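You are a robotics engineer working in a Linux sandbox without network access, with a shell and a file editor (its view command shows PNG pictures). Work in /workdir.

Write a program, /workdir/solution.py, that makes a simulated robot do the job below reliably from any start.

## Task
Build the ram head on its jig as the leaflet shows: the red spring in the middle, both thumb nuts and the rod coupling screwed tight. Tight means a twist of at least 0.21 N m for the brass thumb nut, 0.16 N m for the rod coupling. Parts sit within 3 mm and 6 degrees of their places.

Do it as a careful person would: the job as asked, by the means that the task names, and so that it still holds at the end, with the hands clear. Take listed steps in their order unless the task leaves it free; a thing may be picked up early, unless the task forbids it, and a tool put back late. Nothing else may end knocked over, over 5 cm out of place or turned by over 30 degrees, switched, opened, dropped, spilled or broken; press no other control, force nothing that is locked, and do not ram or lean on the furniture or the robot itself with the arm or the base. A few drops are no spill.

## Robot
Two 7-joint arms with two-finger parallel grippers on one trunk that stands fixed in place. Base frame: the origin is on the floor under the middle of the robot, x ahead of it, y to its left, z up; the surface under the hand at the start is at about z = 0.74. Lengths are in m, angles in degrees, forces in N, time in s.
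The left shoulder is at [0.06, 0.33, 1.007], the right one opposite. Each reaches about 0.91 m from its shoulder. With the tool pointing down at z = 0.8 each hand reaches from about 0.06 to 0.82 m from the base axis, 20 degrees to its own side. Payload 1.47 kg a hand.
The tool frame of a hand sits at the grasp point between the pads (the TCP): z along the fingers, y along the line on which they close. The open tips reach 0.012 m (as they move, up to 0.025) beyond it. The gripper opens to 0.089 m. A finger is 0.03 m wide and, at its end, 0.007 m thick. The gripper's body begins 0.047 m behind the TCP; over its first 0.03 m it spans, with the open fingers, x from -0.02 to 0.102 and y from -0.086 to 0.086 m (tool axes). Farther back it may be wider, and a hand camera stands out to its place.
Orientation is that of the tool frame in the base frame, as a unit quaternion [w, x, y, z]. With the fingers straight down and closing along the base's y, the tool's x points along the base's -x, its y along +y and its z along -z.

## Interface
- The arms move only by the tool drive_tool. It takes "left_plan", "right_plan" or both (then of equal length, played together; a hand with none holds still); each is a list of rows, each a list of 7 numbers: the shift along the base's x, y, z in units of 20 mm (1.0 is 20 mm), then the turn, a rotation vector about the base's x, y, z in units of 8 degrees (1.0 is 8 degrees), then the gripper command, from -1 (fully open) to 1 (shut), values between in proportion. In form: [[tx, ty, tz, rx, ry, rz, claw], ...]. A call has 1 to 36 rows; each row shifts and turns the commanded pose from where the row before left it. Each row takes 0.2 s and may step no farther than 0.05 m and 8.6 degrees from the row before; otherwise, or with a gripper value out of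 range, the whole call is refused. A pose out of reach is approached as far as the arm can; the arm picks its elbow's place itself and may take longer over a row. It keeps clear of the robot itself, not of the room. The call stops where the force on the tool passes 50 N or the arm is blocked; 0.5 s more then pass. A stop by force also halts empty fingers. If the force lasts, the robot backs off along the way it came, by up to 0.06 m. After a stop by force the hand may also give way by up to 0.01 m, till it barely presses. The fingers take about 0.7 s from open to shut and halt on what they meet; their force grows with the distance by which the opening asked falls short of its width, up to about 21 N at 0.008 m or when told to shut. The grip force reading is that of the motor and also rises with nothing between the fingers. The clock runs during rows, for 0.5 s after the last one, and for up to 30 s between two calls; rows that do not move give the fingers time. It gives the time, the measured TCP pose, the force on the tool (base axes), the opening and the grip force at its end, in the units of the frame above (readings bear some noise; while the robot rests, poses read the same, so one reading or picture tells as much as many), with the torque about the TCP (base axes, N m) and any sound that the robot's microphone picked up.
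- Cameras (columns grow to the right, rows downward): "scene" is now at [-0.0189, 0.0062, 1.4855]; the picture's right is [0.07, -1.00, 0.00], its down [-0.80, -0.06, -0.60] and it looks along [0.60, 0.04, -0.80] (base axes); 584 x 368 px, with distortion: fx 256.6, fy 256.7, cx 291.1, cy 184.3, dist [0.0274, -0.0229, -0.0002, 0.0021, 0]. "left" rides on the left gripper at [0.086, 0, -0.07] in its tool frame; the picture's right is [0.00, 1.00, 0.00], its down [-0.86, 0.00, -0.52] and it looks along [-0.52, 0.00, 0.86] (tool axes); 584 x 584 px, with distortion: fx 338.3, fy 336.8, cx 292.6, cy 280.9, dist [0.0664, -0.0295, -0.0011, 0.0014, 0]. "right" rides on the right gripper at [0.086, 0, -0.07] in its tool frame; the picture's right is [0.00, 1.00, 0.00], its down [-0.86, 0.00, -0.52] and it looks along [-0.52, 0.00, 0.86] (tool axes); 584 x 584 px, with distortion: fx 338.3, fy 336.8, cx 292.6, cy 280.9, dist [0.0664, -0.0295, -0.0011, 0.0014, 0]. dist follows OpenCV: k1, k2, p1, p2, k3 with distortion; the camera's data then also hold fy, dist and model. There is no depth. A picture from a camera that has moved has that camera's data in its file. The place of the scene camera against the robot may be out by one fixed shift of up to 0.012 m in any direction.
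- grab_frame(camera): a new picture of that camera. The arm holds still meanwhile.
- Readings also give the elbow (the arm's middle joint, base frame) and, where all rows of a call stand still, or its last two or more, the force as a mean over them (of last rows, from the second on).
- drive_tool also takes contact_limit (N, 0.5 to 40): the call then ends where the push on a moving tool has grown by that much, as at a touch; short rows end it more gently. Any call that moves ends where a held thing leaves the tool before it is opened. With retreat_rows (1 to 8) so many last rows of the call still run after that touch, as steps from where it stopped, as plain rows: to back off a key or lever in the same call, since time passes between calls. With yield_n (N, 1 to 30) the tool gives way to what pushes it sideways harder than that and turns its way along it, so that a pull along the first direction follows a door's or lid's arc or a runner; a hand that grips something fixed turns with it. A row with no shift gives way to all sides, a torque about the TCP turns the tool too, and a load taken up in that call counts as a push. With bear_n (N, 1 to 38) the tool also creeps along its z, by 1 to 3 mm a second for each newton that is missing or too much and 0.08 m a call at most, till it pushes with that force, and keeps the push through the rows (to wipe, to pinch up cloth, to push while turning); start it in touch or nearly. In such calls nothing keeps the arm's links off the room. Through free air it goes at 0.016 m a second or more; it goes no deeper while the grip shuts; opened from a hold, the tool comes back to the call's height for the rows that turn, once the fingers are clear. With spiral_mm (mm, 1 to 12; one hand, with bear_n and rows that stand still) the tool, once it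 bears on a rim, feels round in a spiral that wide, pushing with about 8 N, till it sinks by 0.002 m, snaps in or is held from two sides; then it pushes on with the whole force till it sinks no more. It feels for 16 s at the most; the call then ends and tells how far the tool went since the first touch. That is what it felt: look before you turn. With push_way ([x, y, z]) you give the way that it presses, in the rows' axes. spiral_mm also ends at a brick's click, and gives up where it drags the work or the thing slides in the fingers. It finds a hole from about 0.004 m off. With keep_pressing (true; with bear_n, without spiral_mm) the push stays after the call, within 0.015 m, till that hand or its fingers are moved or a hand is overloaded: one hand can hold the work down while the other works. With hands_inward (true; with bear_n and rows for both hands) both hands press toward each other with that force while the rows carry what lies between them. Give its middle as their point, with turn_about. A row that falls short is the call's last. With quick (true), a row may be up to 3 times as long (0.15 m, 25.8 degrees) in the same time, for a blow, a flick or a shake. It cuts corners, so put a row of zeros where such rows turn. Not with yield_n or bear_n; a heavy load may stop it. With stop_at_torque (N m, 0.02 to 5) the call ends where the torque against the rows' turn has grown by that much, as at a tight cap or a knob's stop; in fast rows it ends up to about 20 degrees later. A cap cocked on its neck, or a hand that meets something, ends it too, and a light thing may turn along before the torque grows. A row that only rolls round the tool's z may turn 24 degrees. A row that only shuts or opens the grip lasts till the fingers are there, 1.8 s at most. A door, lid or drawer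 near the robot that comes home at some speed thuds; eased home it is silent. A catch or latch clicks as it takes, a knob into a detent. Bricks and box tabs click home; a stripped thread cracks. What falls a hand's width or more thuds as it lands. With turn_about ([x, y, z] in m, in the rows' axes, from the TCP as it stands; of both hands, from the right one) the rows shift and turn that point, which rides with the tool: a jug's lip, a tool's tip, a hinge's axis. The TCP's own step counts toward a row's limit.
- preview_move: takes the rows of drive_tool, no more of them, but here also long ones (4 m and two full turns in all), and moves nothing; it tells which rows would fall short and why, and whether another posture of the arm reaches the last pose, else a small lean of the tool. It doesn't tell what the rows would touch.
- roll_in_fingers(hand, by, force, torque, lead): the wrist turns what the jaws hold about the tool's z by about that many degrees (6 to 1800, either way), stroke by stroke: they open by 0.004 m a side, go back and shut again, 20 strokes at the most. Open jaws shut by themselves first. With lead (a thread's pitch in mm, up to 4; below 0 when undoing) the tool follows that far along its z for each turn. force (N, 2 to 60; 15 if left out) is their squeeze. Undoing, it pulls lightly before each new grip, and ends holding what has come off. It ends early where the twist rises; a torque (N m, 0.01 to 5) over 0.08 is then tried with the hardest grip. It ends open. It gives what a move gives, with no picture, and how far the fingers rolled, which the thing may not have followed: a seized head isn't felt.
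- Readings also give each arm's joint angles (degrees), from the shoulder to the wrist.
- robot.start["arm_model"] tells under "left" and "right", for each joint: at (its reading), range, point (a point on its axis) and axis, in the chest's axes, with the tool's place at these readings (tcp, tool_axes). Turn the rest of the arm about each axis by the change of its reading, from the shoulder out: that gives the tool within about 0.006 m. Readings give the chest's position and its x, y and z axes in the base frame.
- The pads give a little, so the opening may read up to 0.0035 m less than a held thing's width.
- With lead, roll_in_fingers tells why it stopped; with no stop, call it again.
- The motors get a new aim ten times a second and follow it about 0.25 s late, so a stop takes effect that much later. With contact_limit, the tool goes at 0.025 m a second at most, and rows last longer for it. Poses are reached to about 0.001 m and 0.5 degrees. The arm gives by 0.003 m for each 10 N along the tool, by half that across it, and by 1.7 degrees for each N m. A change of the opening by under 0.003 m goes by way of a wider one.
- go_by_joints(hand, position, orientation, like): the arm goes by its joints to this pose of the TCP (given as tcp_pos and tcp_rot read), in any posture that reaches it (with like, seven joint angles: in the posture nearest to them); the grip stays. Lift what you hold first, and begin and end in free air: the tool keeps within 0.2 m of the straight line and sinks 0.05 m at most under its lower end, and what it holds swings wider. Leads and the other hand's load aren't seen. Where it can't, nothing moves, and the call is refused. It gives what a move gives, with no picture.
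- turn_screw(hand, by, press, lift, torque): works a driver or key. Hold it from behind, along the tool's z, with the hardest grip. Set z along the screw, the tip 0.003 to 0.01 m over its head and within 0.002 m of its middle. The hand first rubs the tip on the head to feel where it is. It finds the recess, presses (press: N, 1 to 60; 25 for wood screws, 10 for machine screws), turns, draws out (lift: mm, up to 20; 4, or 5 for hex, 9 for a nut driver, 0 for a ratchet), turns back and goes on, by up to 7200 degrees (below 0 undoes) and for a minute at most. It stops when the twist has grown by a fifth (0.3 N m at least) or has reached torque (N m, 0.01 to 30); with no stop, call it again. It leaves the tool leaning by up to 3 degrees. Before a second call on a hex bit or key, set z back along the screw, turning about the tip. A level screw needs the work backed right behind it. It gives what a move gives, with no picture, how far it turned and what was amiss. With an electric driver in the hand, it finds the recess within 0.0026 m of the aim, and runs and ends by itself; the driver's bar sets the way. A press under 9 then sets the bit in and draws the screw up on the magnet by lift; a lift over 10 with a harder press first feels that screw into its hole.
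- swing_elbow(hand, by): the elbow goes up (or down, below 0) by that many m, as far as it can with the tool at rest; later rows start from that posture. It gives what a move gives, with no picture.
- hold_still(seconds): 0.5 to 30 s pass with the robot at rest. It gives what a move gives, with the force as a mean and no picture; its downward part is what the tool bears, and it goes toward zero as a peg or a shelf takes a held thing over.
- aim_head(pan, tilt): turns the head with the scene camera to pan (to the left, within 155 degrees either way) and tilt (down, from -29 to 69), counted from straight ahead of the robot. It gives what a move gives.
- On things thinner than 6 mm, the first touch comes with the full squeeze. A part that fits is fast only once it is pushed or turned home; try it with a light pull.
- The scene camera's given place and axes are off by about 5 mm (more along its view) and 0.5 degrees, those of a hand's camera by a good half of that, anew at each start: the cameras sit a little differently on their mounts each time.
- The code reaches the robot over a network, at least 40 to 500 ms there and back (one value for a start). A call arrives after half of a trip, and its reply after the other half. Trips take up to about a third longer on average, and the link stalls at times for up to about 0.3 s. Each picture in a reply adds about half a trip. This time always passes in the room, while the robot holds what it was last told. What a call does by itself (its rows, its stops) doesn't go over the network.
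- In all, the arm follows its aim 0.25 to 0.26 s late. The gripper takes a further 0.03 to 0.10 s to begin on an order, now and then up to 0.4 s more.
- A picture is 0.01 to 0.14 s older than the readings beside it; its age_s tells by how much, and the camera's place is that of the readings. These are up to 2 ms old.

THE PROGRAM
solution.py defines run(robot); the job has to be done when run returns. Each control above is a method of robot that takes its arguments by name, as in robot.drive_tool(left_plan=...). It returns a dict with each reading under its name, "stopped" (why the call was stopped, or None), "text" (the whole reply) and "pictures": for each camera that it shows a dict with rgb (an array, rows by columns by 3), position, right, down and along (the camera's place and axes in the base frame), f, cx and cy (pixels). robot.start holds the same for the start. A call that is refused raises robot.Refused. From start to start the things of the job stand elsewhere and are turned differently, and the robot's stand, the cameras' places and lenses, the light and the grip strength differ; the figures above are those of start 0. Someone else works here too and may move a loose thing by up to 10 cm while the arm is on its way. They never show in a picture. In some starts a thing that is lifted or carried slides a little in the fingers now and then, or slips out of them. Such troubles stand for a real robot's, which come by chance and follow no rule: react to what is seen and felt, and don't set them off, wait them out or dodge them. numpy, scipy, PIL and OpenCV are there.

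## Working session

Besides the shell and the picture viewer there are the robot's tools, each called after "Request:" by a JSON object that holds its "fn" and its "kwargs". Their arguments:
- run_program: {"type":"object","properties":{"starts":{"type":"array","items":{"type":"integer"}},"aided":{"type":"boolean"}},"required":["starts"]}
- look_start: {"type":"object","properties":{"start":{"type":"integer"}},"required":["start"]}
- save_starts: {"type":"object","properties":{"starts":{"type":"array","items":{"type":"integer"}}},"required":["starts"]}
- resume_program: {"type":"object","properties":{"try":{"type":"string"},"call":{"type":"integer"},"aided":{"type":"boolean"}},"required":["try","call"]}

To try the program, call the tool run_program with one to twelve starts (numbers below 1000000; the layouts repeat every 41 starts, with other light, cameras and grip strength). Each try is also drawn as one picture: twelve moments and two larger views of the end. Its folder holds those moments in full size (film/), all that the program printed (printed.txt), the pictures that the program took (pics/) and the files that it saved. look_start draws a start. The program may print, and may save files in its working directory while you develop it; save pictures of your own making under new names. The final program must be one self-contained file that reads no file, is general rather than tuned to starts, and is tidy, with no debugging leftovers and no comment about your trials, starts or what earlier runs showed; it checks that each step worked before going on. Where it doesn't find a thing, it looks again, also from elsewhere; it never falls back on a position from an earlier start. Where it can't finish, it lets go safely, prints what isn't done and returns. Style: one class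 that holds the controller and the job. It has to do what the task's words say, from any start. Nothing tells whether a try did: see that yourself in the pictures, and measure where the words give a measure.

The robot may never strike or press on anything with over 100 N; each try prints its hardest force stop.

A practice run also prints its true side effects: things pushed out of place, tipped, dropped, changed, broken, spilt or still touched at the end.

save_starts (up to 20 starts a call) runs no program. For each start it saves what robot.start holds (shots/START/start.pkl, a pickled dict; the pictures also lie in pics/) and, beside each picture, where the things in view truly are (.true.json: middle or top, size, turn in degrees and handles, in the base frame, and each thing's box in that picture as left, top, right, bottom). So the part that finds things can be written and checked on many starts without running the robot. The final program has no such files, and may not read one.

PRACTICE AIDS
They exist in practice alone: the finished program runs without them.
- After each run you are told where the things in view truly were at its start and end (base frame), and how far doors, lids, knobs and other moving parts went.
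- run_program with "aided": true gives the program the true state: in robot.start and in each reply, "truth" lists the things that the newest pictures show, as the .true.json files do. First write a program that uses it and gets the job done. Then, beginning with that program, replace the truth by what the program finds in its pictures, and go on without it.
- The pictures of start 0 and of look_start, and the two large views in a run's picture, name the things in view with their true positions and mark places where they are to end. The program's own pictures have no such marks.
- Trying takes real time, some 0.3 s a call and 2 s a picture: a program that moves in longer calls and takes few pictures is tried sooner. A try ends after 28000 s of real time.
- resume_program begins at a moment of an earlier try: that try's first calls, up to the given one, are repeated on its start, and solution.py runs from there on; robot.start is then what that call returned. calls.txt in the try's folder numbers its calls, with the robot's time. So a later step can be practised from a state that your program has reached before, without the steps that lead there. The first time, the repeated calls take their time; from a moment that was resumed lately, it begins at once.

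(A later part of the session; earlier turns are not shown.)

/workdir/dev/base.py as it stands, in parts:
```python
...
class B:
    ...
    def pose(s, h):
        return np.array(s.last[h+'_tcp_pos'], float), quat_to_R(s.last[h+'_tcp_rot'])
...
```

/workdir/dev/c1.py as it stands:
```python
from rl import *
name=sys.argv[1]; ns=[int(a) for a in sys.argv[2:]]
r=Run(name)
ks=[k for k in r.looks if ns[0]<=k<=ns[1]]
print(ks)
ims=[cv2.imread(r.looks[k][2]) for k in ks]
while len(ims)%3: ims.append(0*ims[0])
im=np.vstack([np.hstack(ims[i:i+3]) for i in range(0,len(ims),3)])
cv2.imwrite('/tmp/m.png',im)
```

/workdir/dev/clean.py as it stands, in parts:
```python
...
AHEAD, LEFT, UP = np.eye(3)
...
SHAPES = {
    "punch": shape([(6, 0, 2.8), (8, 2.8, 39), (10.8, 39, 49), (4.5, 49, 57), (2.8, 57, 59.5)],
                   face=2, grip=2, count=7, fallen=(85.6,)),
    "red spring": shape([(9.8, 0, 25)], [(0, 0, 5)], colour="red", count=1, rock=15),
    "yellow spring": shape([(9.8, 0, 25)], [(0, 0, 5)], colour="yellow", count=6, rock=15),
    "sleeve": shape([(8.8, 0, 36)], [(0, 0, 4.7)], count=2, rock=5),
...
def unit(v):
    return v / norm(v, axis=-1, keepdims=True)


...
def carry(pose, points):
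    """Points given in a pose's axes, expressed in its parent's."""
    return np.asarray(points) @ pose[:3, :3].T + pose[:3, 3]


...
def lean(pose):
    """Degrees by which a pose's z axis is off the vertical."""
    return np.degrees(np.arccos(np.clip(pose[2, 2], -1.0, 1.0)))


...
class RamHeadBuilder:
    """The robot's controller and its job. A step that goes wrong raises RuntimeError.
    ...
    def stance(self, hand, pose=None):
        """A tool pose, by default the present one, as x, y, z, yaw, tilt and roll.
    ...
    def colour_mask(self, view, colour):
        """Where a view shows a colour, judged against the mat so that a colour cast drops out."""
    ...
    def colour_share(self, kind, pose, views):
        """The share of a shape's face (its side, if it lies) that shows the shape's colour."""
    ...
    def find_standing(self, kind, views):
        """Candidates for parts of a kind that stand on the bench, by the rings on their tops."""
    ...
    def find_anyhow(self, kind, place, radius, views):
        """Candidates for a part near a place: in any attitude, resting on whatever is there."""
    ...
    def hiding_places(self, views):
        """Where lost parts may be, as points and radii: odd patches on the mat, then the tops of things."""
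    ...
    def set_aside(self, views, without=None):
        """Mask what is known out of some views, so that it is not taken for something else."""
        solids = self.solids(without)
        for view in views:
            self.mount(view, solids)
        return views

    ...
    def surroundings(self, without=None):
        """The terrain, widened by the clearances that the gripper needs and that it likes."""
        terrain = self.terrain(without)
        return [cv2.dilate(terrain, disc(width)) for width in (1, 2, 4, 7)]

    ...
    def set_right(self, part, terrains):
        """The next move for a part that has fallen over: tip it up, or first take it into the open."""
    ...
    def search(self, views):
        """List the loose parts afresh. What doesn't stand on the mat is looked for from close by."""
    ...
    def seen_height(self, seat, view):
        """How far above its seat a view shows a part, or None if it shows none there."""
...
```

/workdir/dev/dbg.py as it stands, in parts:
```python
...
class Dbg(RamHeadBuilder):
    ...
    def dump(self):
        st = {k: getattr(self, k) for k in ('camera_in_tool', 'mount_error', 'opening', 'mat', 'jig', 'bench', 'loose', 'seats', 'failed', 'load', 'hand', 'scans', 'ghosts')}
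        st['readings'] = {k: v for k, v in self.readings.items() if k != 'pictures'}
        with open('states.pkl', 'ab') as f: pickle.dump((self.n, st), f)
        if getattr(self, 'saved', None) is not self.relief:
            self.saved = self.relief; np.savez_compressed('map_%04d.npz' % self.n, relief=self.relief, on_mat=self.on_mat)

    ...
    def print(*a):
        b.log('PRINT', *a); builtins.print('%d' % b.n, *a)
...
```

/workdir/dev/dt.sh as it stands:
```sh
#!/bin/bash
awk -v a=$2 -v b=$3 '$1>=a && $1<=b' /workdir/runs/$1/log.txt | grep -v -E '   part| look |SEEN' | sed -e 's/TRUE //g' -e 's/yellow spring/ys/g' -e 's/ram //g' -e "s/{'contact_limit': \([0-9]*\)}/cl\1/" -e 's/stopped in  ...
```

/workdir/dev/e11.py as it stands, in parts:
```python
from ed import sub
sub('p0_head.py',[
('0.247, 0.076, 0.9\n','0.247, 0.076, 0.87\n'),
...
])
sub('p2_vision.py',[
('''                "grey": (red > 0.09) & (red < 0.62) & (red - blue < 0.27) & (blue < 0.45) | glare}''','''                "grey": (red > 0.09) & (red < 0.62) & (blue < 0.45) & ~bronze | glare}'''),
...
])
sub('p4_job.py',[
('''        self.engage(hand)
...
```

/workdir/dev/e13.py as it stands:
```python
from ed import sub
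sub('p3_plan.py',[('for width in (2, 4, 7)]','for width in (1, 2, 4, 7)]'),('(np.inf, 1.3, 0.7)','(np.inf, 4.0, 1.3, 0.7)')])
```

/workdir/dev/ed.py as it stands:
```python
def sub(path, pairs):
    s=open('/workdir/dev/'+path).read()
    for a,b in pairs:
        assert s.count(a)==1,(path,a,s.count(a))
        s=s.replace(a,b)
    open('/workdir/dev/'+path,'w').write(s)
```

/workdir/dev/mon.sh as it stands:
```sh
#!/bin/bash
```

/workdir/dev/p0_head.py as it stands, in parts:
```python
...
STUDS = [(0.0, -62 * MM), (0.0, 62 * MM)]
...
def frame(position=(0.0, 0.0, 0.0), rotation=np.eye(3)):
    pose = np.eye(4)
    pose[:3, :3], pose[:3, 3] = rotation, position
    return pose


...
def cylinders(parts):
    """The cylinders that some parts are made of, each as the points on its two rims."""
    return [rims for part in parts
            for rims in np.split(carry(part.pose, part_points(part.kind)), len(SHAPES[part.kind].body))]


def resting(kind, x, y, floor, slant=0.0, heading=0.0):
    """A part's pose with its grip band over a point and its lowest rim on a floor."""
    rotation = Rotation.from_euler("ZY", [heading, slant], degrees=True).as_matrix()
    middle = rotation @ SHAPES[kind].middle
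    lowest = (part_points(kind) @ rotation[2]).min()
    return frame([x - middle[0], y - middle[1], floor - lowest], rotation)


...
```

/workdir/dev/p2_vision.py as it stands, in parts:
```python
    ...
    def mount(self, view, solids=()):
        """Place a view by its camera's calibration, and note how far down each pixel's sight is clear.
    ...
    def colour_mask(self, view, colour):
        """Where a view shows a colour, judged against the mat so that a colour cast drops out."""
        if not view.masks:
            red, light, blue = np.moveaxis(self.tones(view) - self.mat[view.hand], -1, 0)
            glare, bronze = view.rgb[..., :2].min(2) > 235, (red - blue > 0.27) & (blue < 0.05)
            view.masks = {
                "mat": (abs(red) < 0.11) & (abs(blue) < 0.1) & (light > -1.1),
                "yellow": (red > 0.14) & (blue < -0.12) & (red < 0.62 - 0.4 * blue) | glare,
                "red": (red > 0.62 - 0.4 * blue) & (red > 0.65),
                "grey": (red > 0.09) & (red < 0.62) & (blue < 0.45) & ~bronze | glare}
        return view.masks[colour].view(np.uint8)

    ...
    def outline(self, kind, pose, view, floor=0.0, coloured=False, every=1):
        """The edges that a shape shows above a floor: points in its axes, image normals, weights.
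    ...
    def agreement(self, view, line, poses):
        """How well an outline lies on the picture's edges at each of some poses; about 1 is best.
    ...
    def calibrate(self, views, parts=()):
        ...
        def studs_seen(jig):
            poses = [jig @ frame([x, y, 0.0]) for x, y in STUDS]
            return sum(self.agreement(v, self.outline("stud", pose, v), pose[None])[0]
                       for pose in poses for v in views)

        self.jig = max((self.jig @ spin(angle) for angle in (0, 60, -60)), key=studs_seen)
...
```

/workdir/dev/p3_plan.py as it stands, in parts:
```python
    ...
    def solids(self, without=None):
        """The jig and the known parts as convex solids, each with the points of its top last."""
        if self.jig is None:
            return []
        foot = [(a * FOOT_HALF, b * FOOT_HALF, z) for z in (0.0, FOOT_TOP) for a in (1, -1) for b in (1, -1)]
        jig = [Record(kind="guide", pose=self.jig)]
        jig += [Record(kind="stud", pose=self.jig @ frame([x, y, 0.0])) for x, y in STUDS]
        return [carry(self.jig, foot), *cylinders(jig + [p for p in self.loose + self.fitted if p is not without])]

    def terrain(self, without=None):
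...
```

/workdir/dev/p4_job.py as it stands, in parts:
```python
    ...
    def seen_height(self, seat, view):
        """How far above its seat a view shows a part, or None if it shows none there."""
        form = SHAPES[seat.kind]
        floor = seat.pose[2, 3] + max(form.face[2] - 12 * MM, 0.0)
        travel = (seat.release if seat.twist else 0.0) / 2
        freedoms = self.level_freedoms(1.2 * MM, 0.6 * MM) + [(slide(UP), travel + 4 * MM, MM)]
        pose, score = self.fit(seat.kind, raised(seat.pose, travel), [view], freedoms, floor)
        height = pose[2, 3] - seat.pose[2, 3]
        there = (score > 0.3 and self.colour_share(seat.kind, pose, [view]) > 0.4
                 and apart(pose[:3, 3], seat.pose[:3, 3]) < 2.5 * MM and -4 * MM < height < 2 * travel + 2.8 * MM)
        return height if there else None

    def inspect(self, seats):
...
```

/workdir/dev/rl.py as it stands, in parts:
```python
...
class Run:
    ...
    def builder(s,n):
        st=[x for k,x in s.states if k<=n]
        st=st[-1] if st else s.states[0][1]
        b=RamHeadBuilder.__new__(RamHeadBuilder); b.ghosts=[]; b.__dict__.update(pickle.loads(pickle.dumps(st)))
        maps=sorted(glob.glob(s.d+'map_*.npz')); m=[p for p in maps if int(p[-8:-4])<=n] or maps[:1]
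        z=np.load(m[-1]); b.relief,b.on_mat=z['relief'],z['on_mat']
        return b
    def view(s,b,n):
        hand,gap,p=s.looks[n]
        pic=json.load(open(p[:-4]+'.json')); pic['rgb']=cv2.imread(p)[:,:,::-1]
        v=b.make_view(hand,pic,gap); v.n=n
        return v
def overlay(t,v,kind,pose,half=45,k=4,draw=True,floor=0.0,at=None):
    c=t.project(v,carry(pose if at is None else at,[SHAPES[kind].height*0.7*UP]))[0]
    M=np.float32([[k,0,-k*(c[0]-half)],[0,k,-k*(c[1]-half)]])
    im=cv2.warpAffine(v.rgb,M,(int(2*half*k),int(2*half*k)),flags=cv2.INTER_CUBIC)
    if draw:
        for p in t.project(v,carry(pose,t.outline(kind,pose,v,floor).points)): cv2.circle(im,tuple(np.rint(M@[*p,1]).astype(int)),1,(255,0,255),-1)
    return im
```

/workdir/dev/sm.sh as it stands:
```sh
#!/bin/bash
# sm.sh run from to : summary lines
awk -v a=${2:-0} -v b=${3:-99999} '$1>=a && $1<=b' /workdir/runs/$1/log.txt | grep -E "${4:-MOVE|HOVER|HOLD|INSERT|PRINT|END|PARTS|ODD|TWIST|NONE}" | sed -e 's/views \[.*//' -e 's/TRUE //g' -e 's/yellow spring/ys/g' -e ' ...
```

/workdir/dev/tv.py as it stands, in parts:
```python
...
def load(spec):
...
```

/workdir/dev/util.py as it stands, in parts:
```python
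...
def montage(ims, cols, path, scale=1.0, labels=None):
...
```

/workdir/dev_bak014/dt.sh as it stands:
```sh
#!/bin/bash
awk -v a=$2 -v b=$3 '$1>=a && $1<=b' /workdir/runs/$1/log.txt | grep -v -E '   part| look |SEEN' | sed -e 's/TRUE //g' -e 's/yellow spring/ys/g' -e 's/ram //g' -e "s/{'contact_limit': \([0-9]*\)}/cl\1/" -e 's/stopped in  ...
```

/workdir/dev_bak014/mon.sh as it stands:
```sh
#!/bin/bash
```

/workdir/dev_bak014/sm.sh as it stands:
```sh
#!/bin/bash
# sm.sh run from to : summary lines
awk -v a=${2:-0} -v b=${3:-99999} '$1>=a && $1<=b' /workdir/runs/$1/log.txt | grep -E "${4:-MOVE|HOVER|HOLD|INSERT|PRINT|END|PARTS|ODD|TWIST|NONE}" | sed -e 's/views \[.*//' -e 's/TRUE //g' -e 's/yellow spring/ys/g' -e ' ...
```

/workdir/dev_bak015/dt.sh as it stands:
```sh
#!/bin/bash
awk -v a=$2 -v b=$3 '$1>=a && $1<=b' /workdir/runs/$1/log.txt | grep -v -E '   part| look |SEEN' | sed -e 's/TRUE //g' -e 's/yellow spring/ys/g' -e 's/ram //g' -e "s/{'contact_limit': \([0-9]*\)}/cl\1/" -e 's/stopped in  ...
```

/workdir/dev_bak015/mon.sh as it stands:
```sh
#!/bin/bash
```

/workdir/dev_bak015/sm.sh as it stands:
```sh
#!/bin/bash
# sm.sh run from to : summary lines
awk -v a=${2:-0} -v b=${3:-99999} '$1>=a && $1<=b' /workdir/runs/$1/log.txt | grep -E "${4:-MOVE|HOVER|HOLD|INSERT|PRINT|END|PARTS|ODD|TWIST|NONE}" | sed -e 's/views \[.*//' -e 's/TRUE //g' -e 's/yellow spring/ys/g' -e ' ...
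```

View /tmp/m.png

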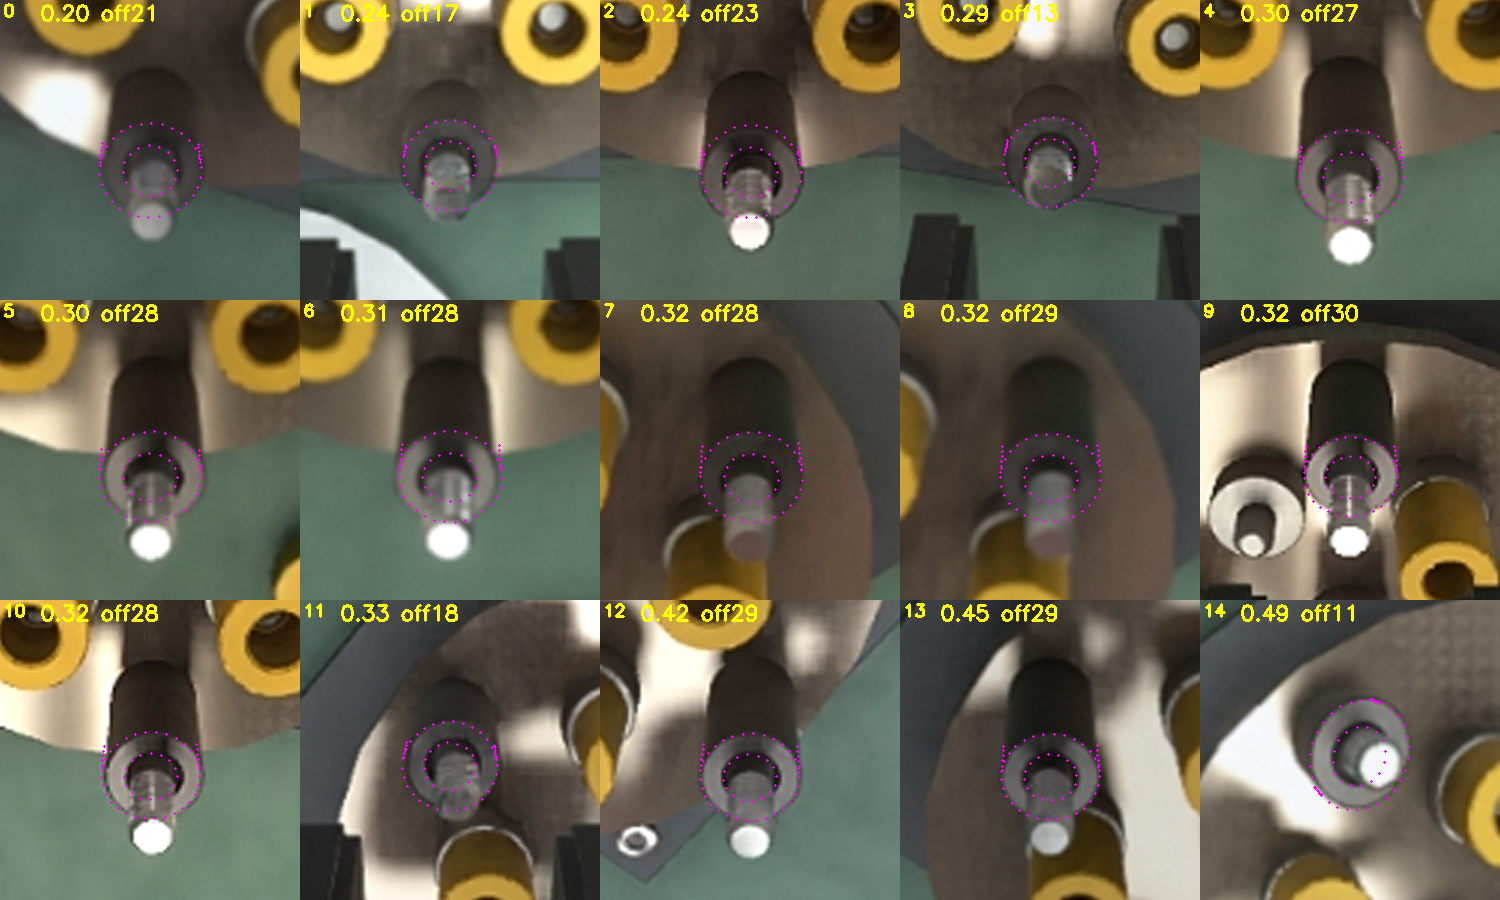

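```bash
cd /workdir/dev; cat > s4.py <<'E'
"""seat benchmark: positives and negatives for every kind"""
from rl import *
import os
def cases(runs):
    for name in runs:
        r=Run(name); filled={}; seat=None
        for l in r.log:
            w=l.split()
            m=re.search(r'MOVE .* #(\d+) ',l)
            if m: seat=int(m.group(1))
            if 'INSERT' in l and ' True ' in l: filled.setdefault(seat,int(w[0]))
        for n in sorted({nt['n'] for nt in r.notes if nt['tag']=='seat'}):
            b=r.builder(n)
            if not b.seats: continue
            for i,s in enumerate(b.seats): s.filled=filled.get(i,1e9)<n
            steps=[s.step for s in b.seats if not s.filled]; step=min(steps) if steps else 6
            yield name,n,r,b,[(i,s) for i,s in enumerate(b.seats) if s.step in (step-1,step) or s.step==step+1 and s.kind in ('sleeve','coupling')]
if __name__=='__main__':
    runs=[os.path.basename(d) for d in sorted(glob.glob('/workdir/runs/01[57]_start*')) if not d.endswith(('86','82','95','47','43'))][int(sys.argv[1])::2]
    kinds=sys.argv[2].split(',')
    out=[]
    class B(RamHeadBuilder):
        def fit(self,*a,**k):
            self.last=RamHeadBuilder.fit(self,*a,**k); return self.last
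    for name,n,r,b,seats in cases(runs):
        b.__class__=B; v=None
        for i,s in seats:
            if not any(k in s.kind for k in kinds): continue
            if s.kind=='coupling' and not b.seats[16].filled: continue
            v=v or r.view(b,n); b.last=(s.pose,0.0); h=b.seen_height(s,v); pose,score=b.last
            ray=unit(v.pose[:3,3]-carry(s.pose,SHAPES[s.kind].face[2]*UP))
            if score: out.append(dict(run=name,n=n,i=i,kind=s.kind,true=s.filled,h=h,score=score,col=b.colour_share(s.kind,pose,[v]),d=(pose-s.pose)[:3,3]*1000,off=np.degrees(np.arccos(ray[2])),seat=s.pose[:3,3],dist=norm(v.pose[:3,3]-s.pose[:3,3])))
    pickle.dump(out,open('/tmp/seat%s.pkl'%sys.argv[1],'wb'))
E
cat > s5.py <<'E'
import pickle,numpy as np
np.set_printoptions(suppress=True,precision=2,linewidth=200)
R=pickle.load(open('/tmp/seat0.pkl','rb'))+pickle.load(open('/tmp/seat1.pkl','rb'))
for kind in ('punch','red spring','yellow spring','sleeve','back plate','thumb nut','coupling'):
    for true in (True,False):
        S=[r for r in R if r['kind']==kind and r['true']==true and r['dist']<0.3]
        if not S: continue
        sc=np.array([r['score'] for r in S]); col=np.array([r['col'] for r in S])
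        print(kind,true,len(S),'pos',sum(r['h'] is not None for r in S),'score',np.percentile(sc,[0,2,10,50,90,98,100]),'col',np.percentile(col,[0,2,10,50,100]))
        if not true: print('     FP',[(r['run'][-5:],r['n'],r['i'],round(r['score'],2),round(r['col'],1),round(r['off'])) for r in S if r['h'] is not None][:8])
E
time (python3 s4.py 0 punch,spring,sleeve,plate,nut,coupling & python3 s4.py 1 punch,spring,sleeve,plate,nut,coupling; wait); python3 s5.py
```

```text
punch True 368 pos 368 score [0.49 0.54 0.58 0.66 0.72 0.76 0.77] col [1. 1. 1. 1. 1.]
punch False 483 pos 1 score [-0.04  0.02  0.04  0.08  0.14  0.2   0.31] col [0.   0.19 0.25 0.31 1.  ]
     FP [('art55', 200, 6, 0.31, np.float32(0.5), 26)]
red spring True 55 pos 55 score [0.7  0.71 0.75 0.8  0.85 0.86 0.87] col [1. 1. 1. 1. 1.]
red spring False 6 pos 0 score [-0.1  -0.1  -0.09 -0.04  0.2   0.26  0.27] col [0. 0. 0. 0. 0.]
     FP []
yellow spring True 282 pos 282 score [0.66 0.73 0.76 0.82 0.86 0.88 0.89] col [1. 1. 1. 1. 1.]
yellow spring False 175 pos 0 score [-0.11 -0.03 -0.    0.06  0.15  0.26  0.46] col [0.   0.   0.   0.   0.94]
     FP []
sleeve True 48 pos 42 score [0.2  0.24 0.3  0.35 0.48 0.5  0.51] col [1. 1. 1. 1. 1.]
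sleeve False 147 pos 0 score [-0.09 -0.05 -0.03  0.02  0.12  0.19  0.28] col [0.   0.06 0.19 0.31 0.88]
     FP []
back plate True 27 pos 27 score [0.47 0.47 0.48 0.55 0.65 0.66 0.67] col [0.85 0.85 0.85 0.93 1.  ]
back plate False 22 pos 0 score [0.02 0.03 0.05 0.1  0.13 0.14 0.14] col [0.19 0.19 0.19 0.37 0.56]
     FP []
thumb nut True 75 pos 75 score [0.49 0.52 0.55 0.61 0.71 0.73 0.73] col [1. 1. 1. 1. 1.]
thumb nut False 20 pos 0 score [-0.02 -0.    0.04  0.09  0.16  0.18  0.18] col [0.   0.   0.   0.   0.69]
     FP []
coupling True 18 pos 18 score [0.42 0.43 0.46 0.52 0.59 0.62 0.63] col [1. 1. 1. 1. 1.]
coupling False 38 pos 0 score [-0.01 -0.    0.01  0.06  0.11  0.13  0.14] col [0. 0. 0. 1. 1.]
     FP []
real	0m42.957s
user	1m11.642s
sys	0m2.134s
```

```bash
cd /workdir/dev; cat > /tmp/e.py <<'E'
from ed import sub
sub('p2_vision.py',[
('''(red < 0.62 - 0.4 * blue) | glare,''','''(red < 0.62 - 0.4 * blue) | glare & (blue < -0.03),'''),
])
sub('p3_plan.py',[
('''        jig = [Record(kind="guide", pose=self.jig)]
        jig += [Record(kind="stud", pose=self.jig @ frame([x, y, 0.0])) for x, y in STUDS]
        return [carry(self.jig, foot), *cylinders(jig + [p for p in self.loose + self.fitted if p is not without])]
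''','''        parts = [part for part in self.loose + self.fitted if part is not without]
        return [carry(self.jig, foot), *cylinders([Record(kind="guide", pose=self.jig), *studs(self.jig), *parts])]
'''),
])
sub('p2_vision.py',[
('''            poses = [jig @ frame([x, y, 0.0]) for x, y in STUDS]
            return sum(self.agreement(v, self.outline("stud", pose, v), pose[None])[0]
                       for pose in poses for v in views)
''','''            return sum(self.agreement(v, self.outline("stud", stud.pose, v), stud.pose[None])[0]
                       for stud in studs(jig) for v in views)
'''),
])
sub('p0_head.py',[
('''def resting(kind,''','''def studs(jig):
    return [Record(kind="stud", pose=jig @ frame([x, y, 0.0])) for x, y in STUDS]


def resting(kind,'''),
])
sub('p4_job.py',[
('''        """How far above its seat a view shows a part, or None if it shows none there."""
        form = SHAPES[seat.kind]
''','''        """How far above its seat a view shows a part, or None if it shows none there.

        From straight above, what is under a seat would look too much like the part.
        """
        form = SHAPES[seat.kind]
        top = seat.pose[:3, 3] + form.face[2] * UP
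        if unit(view.pose[:3, 3] - top)[2] > np.cos(np.radians(10)):
            return None
        self.mount(view, [np.maximum(rims, top * UP - [9, 9, 0]) for rims in cylinders(studs(self.jig))
                          if rims[:, 2].max() > top[2]])
'''),
("score > 0.3 and self.colour_share(seat.kind, pose, [view]) > 0.4","score > 0.33 and self.colour_share(seat.kind, pose, [view]) > 0.7"),
])
E
PYTHONPATH=. python3 /tmp/e.py;  (python3 s4.py 0 punch,spring,sleeve,plate,nut,coupling & python3 s4.py 1 punch,spring,sleeve,plate,nut,coupling; wait); python3 s5.py
```

```text
punch True 353 pos 353 score [0.49 0.54 0.58 0.66 0.72 0.76 0.77] col [1. 1. 1. 1. 1.]
punch False 447 pos 0 score [-0.04  0.01  0.04  0.08  0.13  0.19  0.31] col [0.   0.19 0.25 0.31 1.  ]
     FP []
red spring True 55 pos 55 score [0.7  0.71 0.75 0.8  0.85 0.86 0.87] col [1. 1. 1. 1. 1.]
red spring False 6 pos 0 score [-0.1  -0.1  -0.09 -0.04  0.2   0.26  0.27] col [0. 0. 0. 0. 0.]
     FP []
yellow spring True 267 pos 267 score [0.66 0.73 0.77 0.82 0.86 0.88 0.89] col [1. 1. 1. 1. 1.]
yellow spring False 174 pos 0 score [-0.11 -0.03 -0.    0.06  0.15  0.23  0.29] col [0.   0.   0.   0.   0.67]
     FP []
sleeve True 45 pos 44 score [0.31 0.37 0.48 0.53 0.66 0.73 0.77] col [1. 1. 1. 1. 1.]
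sleeve False 127 pos 0 score [-0.07 -0.05 -0.04  0.03  0.16  0.22  0.3 ] col [0.   0.   0.   0.09 1.  ]
     FP []
back plate True 27 pos 27 score [0.55 0.55 0.56 0.61 0.68 0.7  0.71] col [0.91 0.91 0.92 1.   1.  ]
back plate False 16 pos 0 score [-0.01 -0.    0.02  0.08  0.11  0.12  0.12] col [0.07 0.07 0.09 0.26 0.5 ]
     FP []
thumb nut True 70 pos 70 score [0.49 0.52 0.55 0.62 0.71 0.73 0.73] col [1. 1. 1. 1. 1.]
thumb nut False 20 pos 0 score [-0.02 -0.    0.04  0.09  0.16  0.18  0.18] col [0. 0. 0. 0. 0.]
     FP []
coupling True 18 pos 18 score [0.42 0.43 0.46 0.52 0.59 0.62 0.63] col [1. 1. 1. 1. 1.]
coupling False 38 pos 0 score [-0.01 -0.    0.01  0.06  0.11  0.13  0.14] col [0. 0. 0. 1. 1.]
     FP []
```

```bash
cd /workdir/dev; cat > /tmp/e.py <<'E'
from ed import sub
sub('p4_job.py',[
('''        self.mount(view, [np.maximum(rims, top * UP - [9, 9, 0]) for rims in cylinders(studs(self.jig))
                          if rims[:, 2].max() > top[2]])
''','''        self.mount(view, [rims.clip([-np.inf, -np.inf, top[2]]) for rims in cylinders(studs(self.jig))
                          if rims[:, 2].max() > top[2]])
'''),
("score > 0.33 and","score > 0.36 and"),
])
E
PYTHONPATH=. python3 /tmp/e.py; ./sm.sh 017_start82 200 860 "MOVE|HOVER|PRINT|ODD|HUNT|cands" | cut -c1-180; ./dt.sh 017_start82 273 280 210; python3 c1.py 017_start82 264 277
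```

```text
 213 405.8 MOVE ys #8 right SEAT cost 0.0 from [ 0.42 -0.34 0.773] yaw -180 tilt 0 to [ 0.652 -0.03 0.835] yaw -150 tilt 0 across 0 depth 5.0 (2s, real 814)
 217 413.6 HOVER ys score 1.18 col 1.00 shift [0.3 0.1 0. ] ys err [1.1 0.4 0.7] tilt 0
 222 424.6 PRINT Setback: the part slipped out of the fingers
 273 527.7 ODDys [0.511, -0.182, 0.75] tilt 90
 273 527.7 MOVE ys #8 left SEAT cost 0.1 from [ 0.504 -0.152 0.773] yaw 60 tilt 1 to [ 0.652 -0.029 0.835] yaw 80 tilt 1 across 0 depth 5.0 (10s, real 1024)
 277 537.3 HOVER ys score 1.24 col 1.00 shift [-1.1 -0. 0. ] ys err [0.2 0.2 0.7] tilt 0
 279 542.1 PRINT Setback: the fingers met something beside the ys
 325 611.8 ODDys [0.512, -0.182, 0.75] tilt 90
 325 611.8 MOVE ys #8 right SEAT cost 0.1 from [ 0.493 -0.323 0.773] yaw -170 tilt 0 to [ 0.652 -0.03 0.835] yaw -180 tilt 0 across 0 depth 5.0 (1s, real 1153)
 328 636.9 HOVER ys score 1.19 col 1.00 shift [0.3 0.1 0. ] ys err [1.1 0.1 0.7] tilt 0
 343 660.5 MOVE ys #9 right SEAT cost 0.1 from [ 0.563 -0.273 0.773] yaw -200 tilt 0 to [0.631 0.006 0.835] yaw -210 tilt 0 across 0 depth 5.0 (1s, real 1196)
 347 668.1 HOVER ys score 1.16 col 1.00 shift [ 0.3 -0.3 0. ] ys err [ 0.8 -0.3 0.7] tilt 0
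 362 703.2 MOVE ys #11 right SEAT cost 0.0 from [ 0.503 -0.153 0.773] yaw -220 tilt 0 to [ 0.569 -0.03 0.835] yaw -210 tilt 0 across 0 depth 5.0 (0s, real 1343)
 366 710.2 HOVER ys score 1.18 col 1.00 shift [ 0.3 -0.3 0. ] ys err [1.5 0.1 0.7] tilt 0
 368 715.0 PRINT Setback: the fingers met something beside the ys
 429 815.7 ODDys [0.514, -0.184, 0.75] tilt 90
 429 815.7 MOVE ys #11 left SEAT cost 0.1 from [ 0.503 -0.153 0.773] yaw 30 tilt 0 to [ 0.569 -0.03 0.835] yaw 30 tilt 0 across 0 depth 5.0 (1s, real 1617)
 433 825.2 HOVER ys score 1.21 col 1.00 shift [-1.1 0.1 0. ] ys err [0.1 0.3 0.7] tilt 0
 435 831.4 PRINT Setback: the fingers met something beside the ys
 482 923.0 ODDys [0.513, -0.182, 0.75] tilt 90
 482 923.0 MOVE ys #11 right SEAT cost 0.1 from [ 0.489 -0.098 0.773] yaw -150 tilt 0 to [ 0.569 -0.03 0.835] yaw -150 tilt 0 across 0 depth 5.0 (1s, real 1768)
 485 954.3 HOVER ys score 1.19 col 1.00 shift [0.1 0.3 0. ] ys err [0.5 0.5 0.7] tilt 0
 500 981.3 MOVE ys #12 right SEAT cost 0.1 from [ 0.62 -0.168 0.773] yaw -170 tilt 0 to [ 0.59 -0.066 0.835] yaw -210 tilt 0 across 0 depth 5.0 (1s, real 1827)
 504 988.6 HOVER ys score 1.18 col 1.00 shift [0.5 0.2 0. ] ys err [0.9 0. 0.7] tilt 0
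 519 1015.6 MOVE ys #13 right SEAT cost 0.2 from [ 0.503 -0.153 0.773] yaw -190 tilt 0 to [ 0.631 -0.066 0.835] yaw -150 tilt 0 across 0 depth 5.0 (0s, real 1871)
 523 1023.4 HOVER ys score 1.19 col 1.00 shift [ 0.4 -0. 0. ] ys err [1.6 0.2 0.7] tilt 0
 525 1029.3 PRINT Setback: the fingers met something beside the ys
 586 1160.1 ODDys [0.513, -0.182, 0.75] tilt 90
 586 1160.1 MOVE ys #13 left SEAT cost 0.6 from [ 0.503 -0.153 0.773] yaw 0 tilt 0 to [ 0.631 -0.066 0.835] yaw 30 tilt 0 across 0 depth 5.0 (2s, real 2073)
 590 1169.5 HOVER ys score 1.23 col 1.00 shift [-1.2 -0.2 0. ] ys err [-0.2 0.2 0.7] tilt 0
 592 1175.3 PRINT Setback: the fingers met something beside the ys
 639 1267.5 ODDys [0.512, -0.183, 0.75] tilt 90
 639 1267.5 MOVE ys #13 right SEAT cost 0.8 from [ 0.503 -0.153 0.774] yaw -130 tilt 0 to [ 0.631 -0.066 0.836] yaw -120 tilt 0 across 0 depth 3.5 (5s, real 2230)
 642 1296.4 HOVER ys score 1.19 col 1.00 shift [0.1 0.2 0. ] ys err [1.4 0.6 0.7] tilt 0
 644 1303.0 PRINT Setback: the fingers met something beside the ys
 705 1439.5 ODDys [0.512, -0.184, 0.75] tilt 90
 705 1439.5 MOVE ys #13 left SEAT cost 0.9 from [ 0.503 -0.156 0.776] yaw 90 tilt 5 to [ 0.63 -0.069 0.838] yaw 70 tilt 5 across -5 depth 2.0 (9s, real 2445)
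 709 1456.2 HOVER ys score 1.24 col 1.00 shift [-0.9 0. 0. ] ys err [0.3 0.3 0.7] tilt 0
 730 1497.8 MOVE sleeve #14 right SEAT cost 1.7 from [ 0.618 -0.348 0.783] yaw -180 tilt 0 to [ 0.611 -0.097 0.835] yaw -90 tilt 0 across 5 depth 0.0 (26s, real 2533)
 735 1537.0 HOVER sleeve score 0.96 col 1.00 shift [0.6 0. 0. ] spacer sleeve err [70.3 92.1 0.2] tilt 0
 752 1569.3 MOVE sleeve #15 right SEAT cost 0.7 from [ 0.559 -0.434 0.785] yaw -130 tilt 1 to [0.61 0.041 0.837] yaw -90 tilt 1 across -9 depth -2.0 (2s, real 2607)
 756 1579.9 HOVER sleeve score 0.84 col 1.00 shift [0.2 0. 0. ] spacer sleeve err [ 0.7 -0.2 0.2] tilt 0
 781 1632.1 PRINT Setback: a part is not seen on its seat
 842 1771.2 HUNT ys [ 0.512 -0.186 0.749] r 0.034 
 842 1771.2 cands 0.6 took [('yello', 0.92, 87, [0.512, -0.186, 0.751])] left [('yello', 0.92, 93, [0.512, -0.186, 0.751]), ('yello', 0.92, 90, [0.512, -0.186, 0.75]), ('yello', 0.
 842 1771.2 cands 0.45 took [] left [('yello', 0.92, 93, [0.512, -0.186, 0.751]), ('yello', 0.92, 90, [0.512, -0.186, 0.75]), ('yello', 0.91, 90, [0.512, -0.186, 0.75])]
 842 1771.2 ODDys [0.511, -0.186, 0.75] tilt 90
 842 1771.2 ODD ys [ 0.5239 -0.1817 0.75 ] lean 87 score 0.92
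 842 1771.2 MOVE ys #10 right stop 87>15 w20 p14 cost 8.1 from [ 0.5 -0.19 0.771] yaw -159 tilt 55 to [0.43 0.012 0.773] yaw -130 tilt -17 across -9 depth 3.0 (1s, real 2851)
 845 1787.5 HOVER ys score 0.94 col 1.00 shift [-0.1 -0.1 0. ] ys err [ 1.1 -0.1 0.7] tilt 90
 858 1814.8 MOVE ys #10 right SEAT cost 0.0 from [0.42 0. 0.774] yaw -130 tilt 0 to [0.59 0.006 0.836] yaw -140 tilt 0 across 0 depth 3.5 (0s, real 2897)
 273 527.7 ODDys [0.511 -0.182 0.75] tilt 90
 273 527.7 PARTS 105s jig [ 0.6106 -0.0299 0.7402] yaw 0.11 missing {} views [227 230 233 236 239 242 247 250 253 256 259 262]
 273 527.7 MOVE ys #8 left SEAT cost 0.1 from [ 0.504 -0.152 0.773] yaw 60 tilt 1 to [ 0.652 -0.029 0.835] yaw 80 tilt 1 across 0 depth 5.0 (10s real 1024)
 274 534.6 . drive left 6 [ 0.5051 -0.1515 0.8473] [60.1 0.9 0.1] gap 0.0335 F [0.5 0.2 0.8] J [33 45 21 74 -16 64 -64] E [0.25 0.18 1.18] 
 275 536.0 . drive left 1 cl8 [ 0.5023 -0.1521 0.837 ] [60.1 0.9 0.3] gap 0.0335 F [1.1 -0.1 -0.6] J [33 46 21 75 -16 62 -64] E [0.25 0.18 1.17] 
 277 537.3 HOVER ys score 1.24 col 1.00 shift [-1.1 -0. 0. ] ys err [0.2 0.2 0.7] tilt 0
 278 540.4 . drive left 3 cl6 [ 0.5021 -0.1542 0.7928] [59.7 1. 0.1] gap 0.0335 F [-0.8 -0.7 -0.2] J [33 50 21 76 -17 57 -64] E [0.26 0.18 1.16] 
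 279 542.1 . drive left 2 cl6 [ 0.5031 -0.1545 0.7828] [60. 1.3 -0.4] gap 0.0335 F [0.5 -0.1 0.9] J [33 50 20 77 -18 55 -64] E [0.26 0.18 1.16] STOP 2 (left hand): touch
 279 542.1 PRINT Setback: the fingers met something beside the ys
[264, 267, 270, 273, 277]
```

```bash
cd /workdir/dev; ./dt.sh 017_start86 216 220 150;  ./dt.sh 017_start94 368 377 150; ./sm.sh 017_start94 377 440 "MOVE|HOVER"; ./dt.sh 017_start99 238 242 150; ./sm.sh 017_start99 230 300 "MOVE|HOVER";  ./sm.sh 017_start95 355 600 "MOVE|HOVER|PRINT|ODD|cands" | cut -c1-150
```

```text
 216 380.3 HOVER ys score 1.22 col 1.00 shift [ 0.1 -0.2 0. ] ys err [-0.3 -0.2 1.2] tilt 0
 217 382.9 . drive right 3 cl6 [ 0.614 -0.3333 0.7933] [-180. 0.2 0. ] gap 0.0339 F [-0.2 -0.7 0.4] J [-23 32 25 108 -19 44 12] E [ 0.25 -0.39 1.23] 
 218 384.3 . drive right 2 cl6 [ 0.6114 -0.3361 0.7724] [-180. 0.1 0.1] gap 0.0339 F [1.2 -0.5 0.6] J [-24 34 26 108 -21 42 14] E [ 0.26 -0.39 1.23] 
 219 385.5 . drive right 1 [ 0.6114 -0.3361 0.7724] [-180. 0.1 0. ] gap 0.0 F [-0.7 0.4 -0.4] J [-24 34 26 108 -21 42 14] E [ 0.26 -0.39 1.23] 
 220 386.6 . drive right 1 [ 0.6114 -0.3361 0.7724] [-180. 0.1 0. ] gap 0.0341 F [0.7 -0.3 1.0] J [-24 34 26 108 -21 42 14] E [ 0.26 -0.39 1.23] 
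 220 386.6 PRINT Setback: the fingers did not shut on the ys
 368 645.2 MOVE back plate #16 left SEAT cost 1.2 from [0.689 0.18 0.778] yaw 196 tilt 7 to [ 0.609 -0.128 0.866] yaw 110 tilt 7 across 0 depth 5.0 (9
 369 654.0 . drive right 20 [ 0.3316 -0.4496 1.0494] [-89.7 0. 0. ] gap 0.0885 F [0.0 -0.4 -0.2] J [46 -58 -42 132 -35 96 -75] E [-0.08 -0.52 1.19] 
 370 655.8 . go_by right 0 {'position': [0.3316 -0.4496 1.0494] 'orientation': [0.0 0.705 0.709 0.0] 'like': [0 -39 -18 135 -11 82 -102]} [ 0.332 -0.4
 371 659.6 . drive left 14 [0.6903 0.18 0.8419] [196.2 6.6 -0.1] gap 0.0416 F [-0.8 -1.6 0.1] J [10 38 6 86 -9 51 36] E [0.27 0.29 1.21] 
 373 660.8 HOVER back plate score 1.16 col 1.00 shift [-0. 0. 0.] back plate err [ 0.9 -0.7 0.8] tilt 0
 374 664.0 . drive left 3 cl6 [0.6877 0.1797 0.7985] [196.2 6.9 0.1] gap 0.0416 F [0.8 0.0 -0.2] J [10 41 5 89 -10 44 37] E [0.29 0.28 1.19] 
 375 665.5 . drive left 2 cl6 [0.6889 0.1804 0.7777] [195.9 7. -0.2] gap 0.0416 F [0.4 0.0 0.7] J [11 43 5 89 -10 43 37] E [0.29 0.28 1.19] 
 376 666.8 . drive left 1 [0.6886 0.1801 0.7778] [195.9 7. -0.2] gap 0.0 F [0.2 -0.1 0.1] J [11 43 5 89 -10 43 37] E [0.29 0.28 1.18] 
 377 668.1 . drive left 1 [0.6886 0.1802 0.7778] [195.9 7. -0.2] gap 0.0411 F [0.3 1.0 0.1] J [11 43 5 89 -10 43 37] E [0.29 0.28 1.18] 
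 377 668.1 PRINT Setback: the fingers did not shut on the back plate
 421 743.5 MOVE back plate #16 left SEAT cost 1.3 from [0.7 0.253 0.778] yaw 229 tilt 7 to [ 0.608 -0.129 0.866] yaw 140 tilt 7 across 0 depth 5.0 (4s, real 1362)
 426 770.0 HOVER back plate score 1.12 col 1.00 shift [-0. -0.1 0. ] back plate err [ 0.8 -0.7 0.8] tilt 0
 238 415.8 HOVER ys score 1.25 col 1.00 shift [ 0.2 -0.4 0. ] ys err [ 0.4 -0.7 0.5] tilt 0
 239 418.5 . drive right 3 cl6 [ 0.4916 -0.3299 0.7913] [-169.7 0.4 -0.2] gap 0.0333 F [-0.1 -0.9 0.2] J [7 11 -6 137 3 32 -12] E [ 0.16 -0.32 1.28] 
 240 420.0 . drive right 1 cl6 [ 0.4929 -0.3297 0.773 ] [-170.1 -0.2 -0.1] gap 0.0333 F [-0.5 -0.5 -0.1] J [7 14 -6 136 3 30 -12] E [ 0.18 -0.32 1.28]
 241 421.0 . drive right 1 [ 0.4928 -0.3296 0.7729] [-170.1 -0.2 -0.1] gap 0.0003 F [1.0 -0.3 -0.2] J [7 14 -6 136 3 30 -12] E [ 0.18 -0.32 1.28] 
 242 422.0 . drive right 1 [ 0.4928 -0.3296 0.7729] [-170.1 -0.2 -0.1] gap 0.0342 F [-0.3 0.6 -0.3] J [7 14 -6 136 3 30 -12] E [ 0.18 -0.32 1.28] 
 242 422.0 PRINT Setback: the fingers did not shut on the ys
 234 406.1 MOVE ys #9 right SEAT cost 0.2 from [ 0.492 -0.329 0.773] yaw -170 tilt 0 to [ 0.681 -0.044 0.835] yaw -210 tilt 0 across 0 depth 5.0 (2s, real 860)
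 238 415.8 HOVER ys score 1.25 col 1.00 shift [ 0.2 -0.4 0. ] ys err [ 0.4 -0.7 0.5] tilt 0
 285 476.5 MOVE ys #9 right SEAT cost 0.8 from [ 0.513 -0.26 0.773] yaw -170 tilt 0 to [ 0.681 -0.044 0.835] yaw -30 tilt 0 across 0 depth 5.0 (46s, real 1045)
 290 517.6 HOVER ys score 1.23 col 1.00 shift [ 0.4 -0.1 0. ] ys err [ 0.5 -1.2 0.5] tilt 0
 363 725.9 MOVE ys #9 right SEAT cost 0.1 from [ 0.604 -0.345 0.774] yaw -110 tilt 0 to [ 0.631 -0.094 0.836] yaw -50 tilt 0 across 0 depth 3.5 (1s, r
 367 733.0 HOVER ys score 1.20 col 1.00 shift [-0.2 -0.1 0. ] ys err [-1.1 0.1 0.6] tilt 0
 371 740.4 PRINT Setback: the fingers did not shut on the ys
 414 802.9 ODDrs [0.61, -0.13, 0.814] tilt 180
 414 802.9 MOVE ys #9 right SEAT cost 0.6 from [ 0.654 -0.314 0.773] yaw -180 tilt 0 to [ 0.631 -0.094 0.835] yaw -210 tilt 0 across 0 depth 5.0 (12s,
 419 846.2 HOVER ys score 1.17 col 1.00 shift [-0.1 -0.4 0. ] ys err [-1. -0.1 0.6] tilt 0
 434 873.1 MOVE ys #10 right SEAT cost 0.3 from [ 0.551 -0.296 0.774] yaw -230 tilt 1 to [ 0.589 -0.094 0.836] yaw -100 tilt 1 across 0 depth 3.5 (3s,
 438 883.3 HOVER ys score 1.20 col 1.00 shift [-0.1 -0.6 0. ] ys err [-0.7 -0.4 0.6] tilt 0
 453 912.0 MOVE ys #11 right SEAT cost 0.1 from [ 0.471 -0.491 0.773] yaw -140 tilt 0 to [ 0.568 -0.13 0.835] yaw -90 tilt 0 across 0 depth 5.0 (0s, r
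 457 921.7 HOVER ys score 1.22 col 1.00 shift [ 0.4 -0.4 0. ] ys err [-0.1 -0.1 0.6] tilt 0
 462 934.4 PRINT Setback: the part slipped out of the fingers
 513 1047.8 ODDrs [0.61, -0.13, 0.814] tilt 180
 513 1047.8 ODDys [0.561, -0.259, 0.75] tilt 90
 513 1047.8 MOVE ys #12 right SEAT cost 0.7 from [ 0.589 -0.276 0.774] yaw -180 tilt 0 to [ 0.589 -0.166 0.836] yaw -220 tilt 0 across 0 depth 3.5 (3s
 518 1068.8 HOVER ys score 1.13 col 1.00 shift [-0.3 -0.3 0. ] ys err [-0.9 -0.5 0.6] tilt 0
 533 1094.6 MOVE ys #13 right SEAT cost 0.2 from [ 0.525 -0.355 0.773] yaw -240 tilt 0 to [ 0.631 -0.166 0.835] yaw -150 tilt 0 across 0 depth 5.0 (0s
 537 1103.0 HOVER ys score 1.21 col 1.00 shift [-0.6 -0.4 0. ] ys err [-1.2 -0.4 0.6] tilt 0
 561 1148.5 PRINT Setback: a part is not seen on its seat
```

```bash
cd /workdir/dev; cat mon.sh; cat > d8.py <<'E'
from rl import *
import resource
def mem(t): print(t,resource.getrusage(resource.RUSAGE_SELF).ru_maxrss//1024,'MB',flush=True)
mem('import')
r=Run('017_start92'); b=r.builder(235); mem('builder')
ks=sorted(r.looks); print(ks[-26:])
W=[r.view(b,k) for k in ks[-27:-3]]; b.set_aside(W); [b.colour_mask(v,'mat') for v in W]; mem('24 views')
places=b.hiding_places(W[:12]); print([(p.round(3),round(q,3)) for p,q in places]); mem('places')
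V=b.set_aside([r.view(b,k) for k in ks[-3:]])
T=time.time(); F=b.find_anyhow('punch',*places[-1],V); print(time.time()-T,[(round(x.score,2),round(lean(x.pose))) for x in F][:5]); mem('hunt')
V=b.set_aside([r.view(b,k) for k in (209,212,215)])
T=time.time(); F=b.find_anyhow('punch',b.jig[:3,3]+0.062*UP,0.12,V); F.sort(key=lambda f:-f.score); print(time.time()-T,[(round(x.score,2),round(lean(x.pose)),carry(x.pose,0.03*UP).round(3)) for x in F][:5]); mem('hunt')
montage([overlay(b,v,'punch',F[0].pose,half=75,k=3) for v in V],3,'/tmp/m.png')
b.find_standing('punch',W[:12]); mem('standing')
p=F[0]; b.loose.append(p); T=time.time(); m=b.set_right(p,b.surroundings(p)); print(time.time()-T,m and (m.hand,m.cost,b.stance(m.hand,m.pick),m.grip.width,lean(m.target.ends[0]))); mem('plan')
E
python3 d8.py
```

```text
#!/bin/bash
import 91 MB
builder 102 MB
[158, 161, 164, 167, 171, 174, 177, 180, 183, 186, 188, 191, 194, 197, 200, 203, 206, 209, 212, 215, 220, 223, 226, 229, 232, 235]
24 views 375 MB
[(array([ 0.905, -0.221,  0.749], dtype=float32), np.float64(0.03)), (array([0.61 , 0.02 , 0.802]), 0.12), (array([0.805, 0.336, 0.74 ]), 0.1), (array([0.538, 0.278, 0.749], dtype=float32), 0.13)]
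places 400 MB
81.47126650810242 [(np.float64(0.19), 86), (np.float64(0.22), 90), (np.float64(0.2), 86), (np.float64(0.27), 79), (np.float64(0.22), 54)]
hunt 599 MB
102.75196552276611 [(np.float64(0.56), 82, array([ 0.623, -0.01 ,  0.802])), (np.float64(0.56), 86, array([ 0.623, -0.01 ,  0.801])), (np.float64(0.52), 86, array([ 0.623, -0.01 ,  0.801])), (np.float64(0.34), 54, array([ 0.618, -0.009,  0.814])), (np.float64(0.32), 72, array([0.604, 0.01 , 0.807]))]
hunt 609 MB
standing 609 MB
7.732935428619385 ('left', np.float64(1.7286127401415494), array([ 0.6228, -0.0096,  0.8165, 79.9324,  0.0325,  0.1155]), np.float64(0.059500000000000004), np.float64(85.6))
plan 618 MB
```

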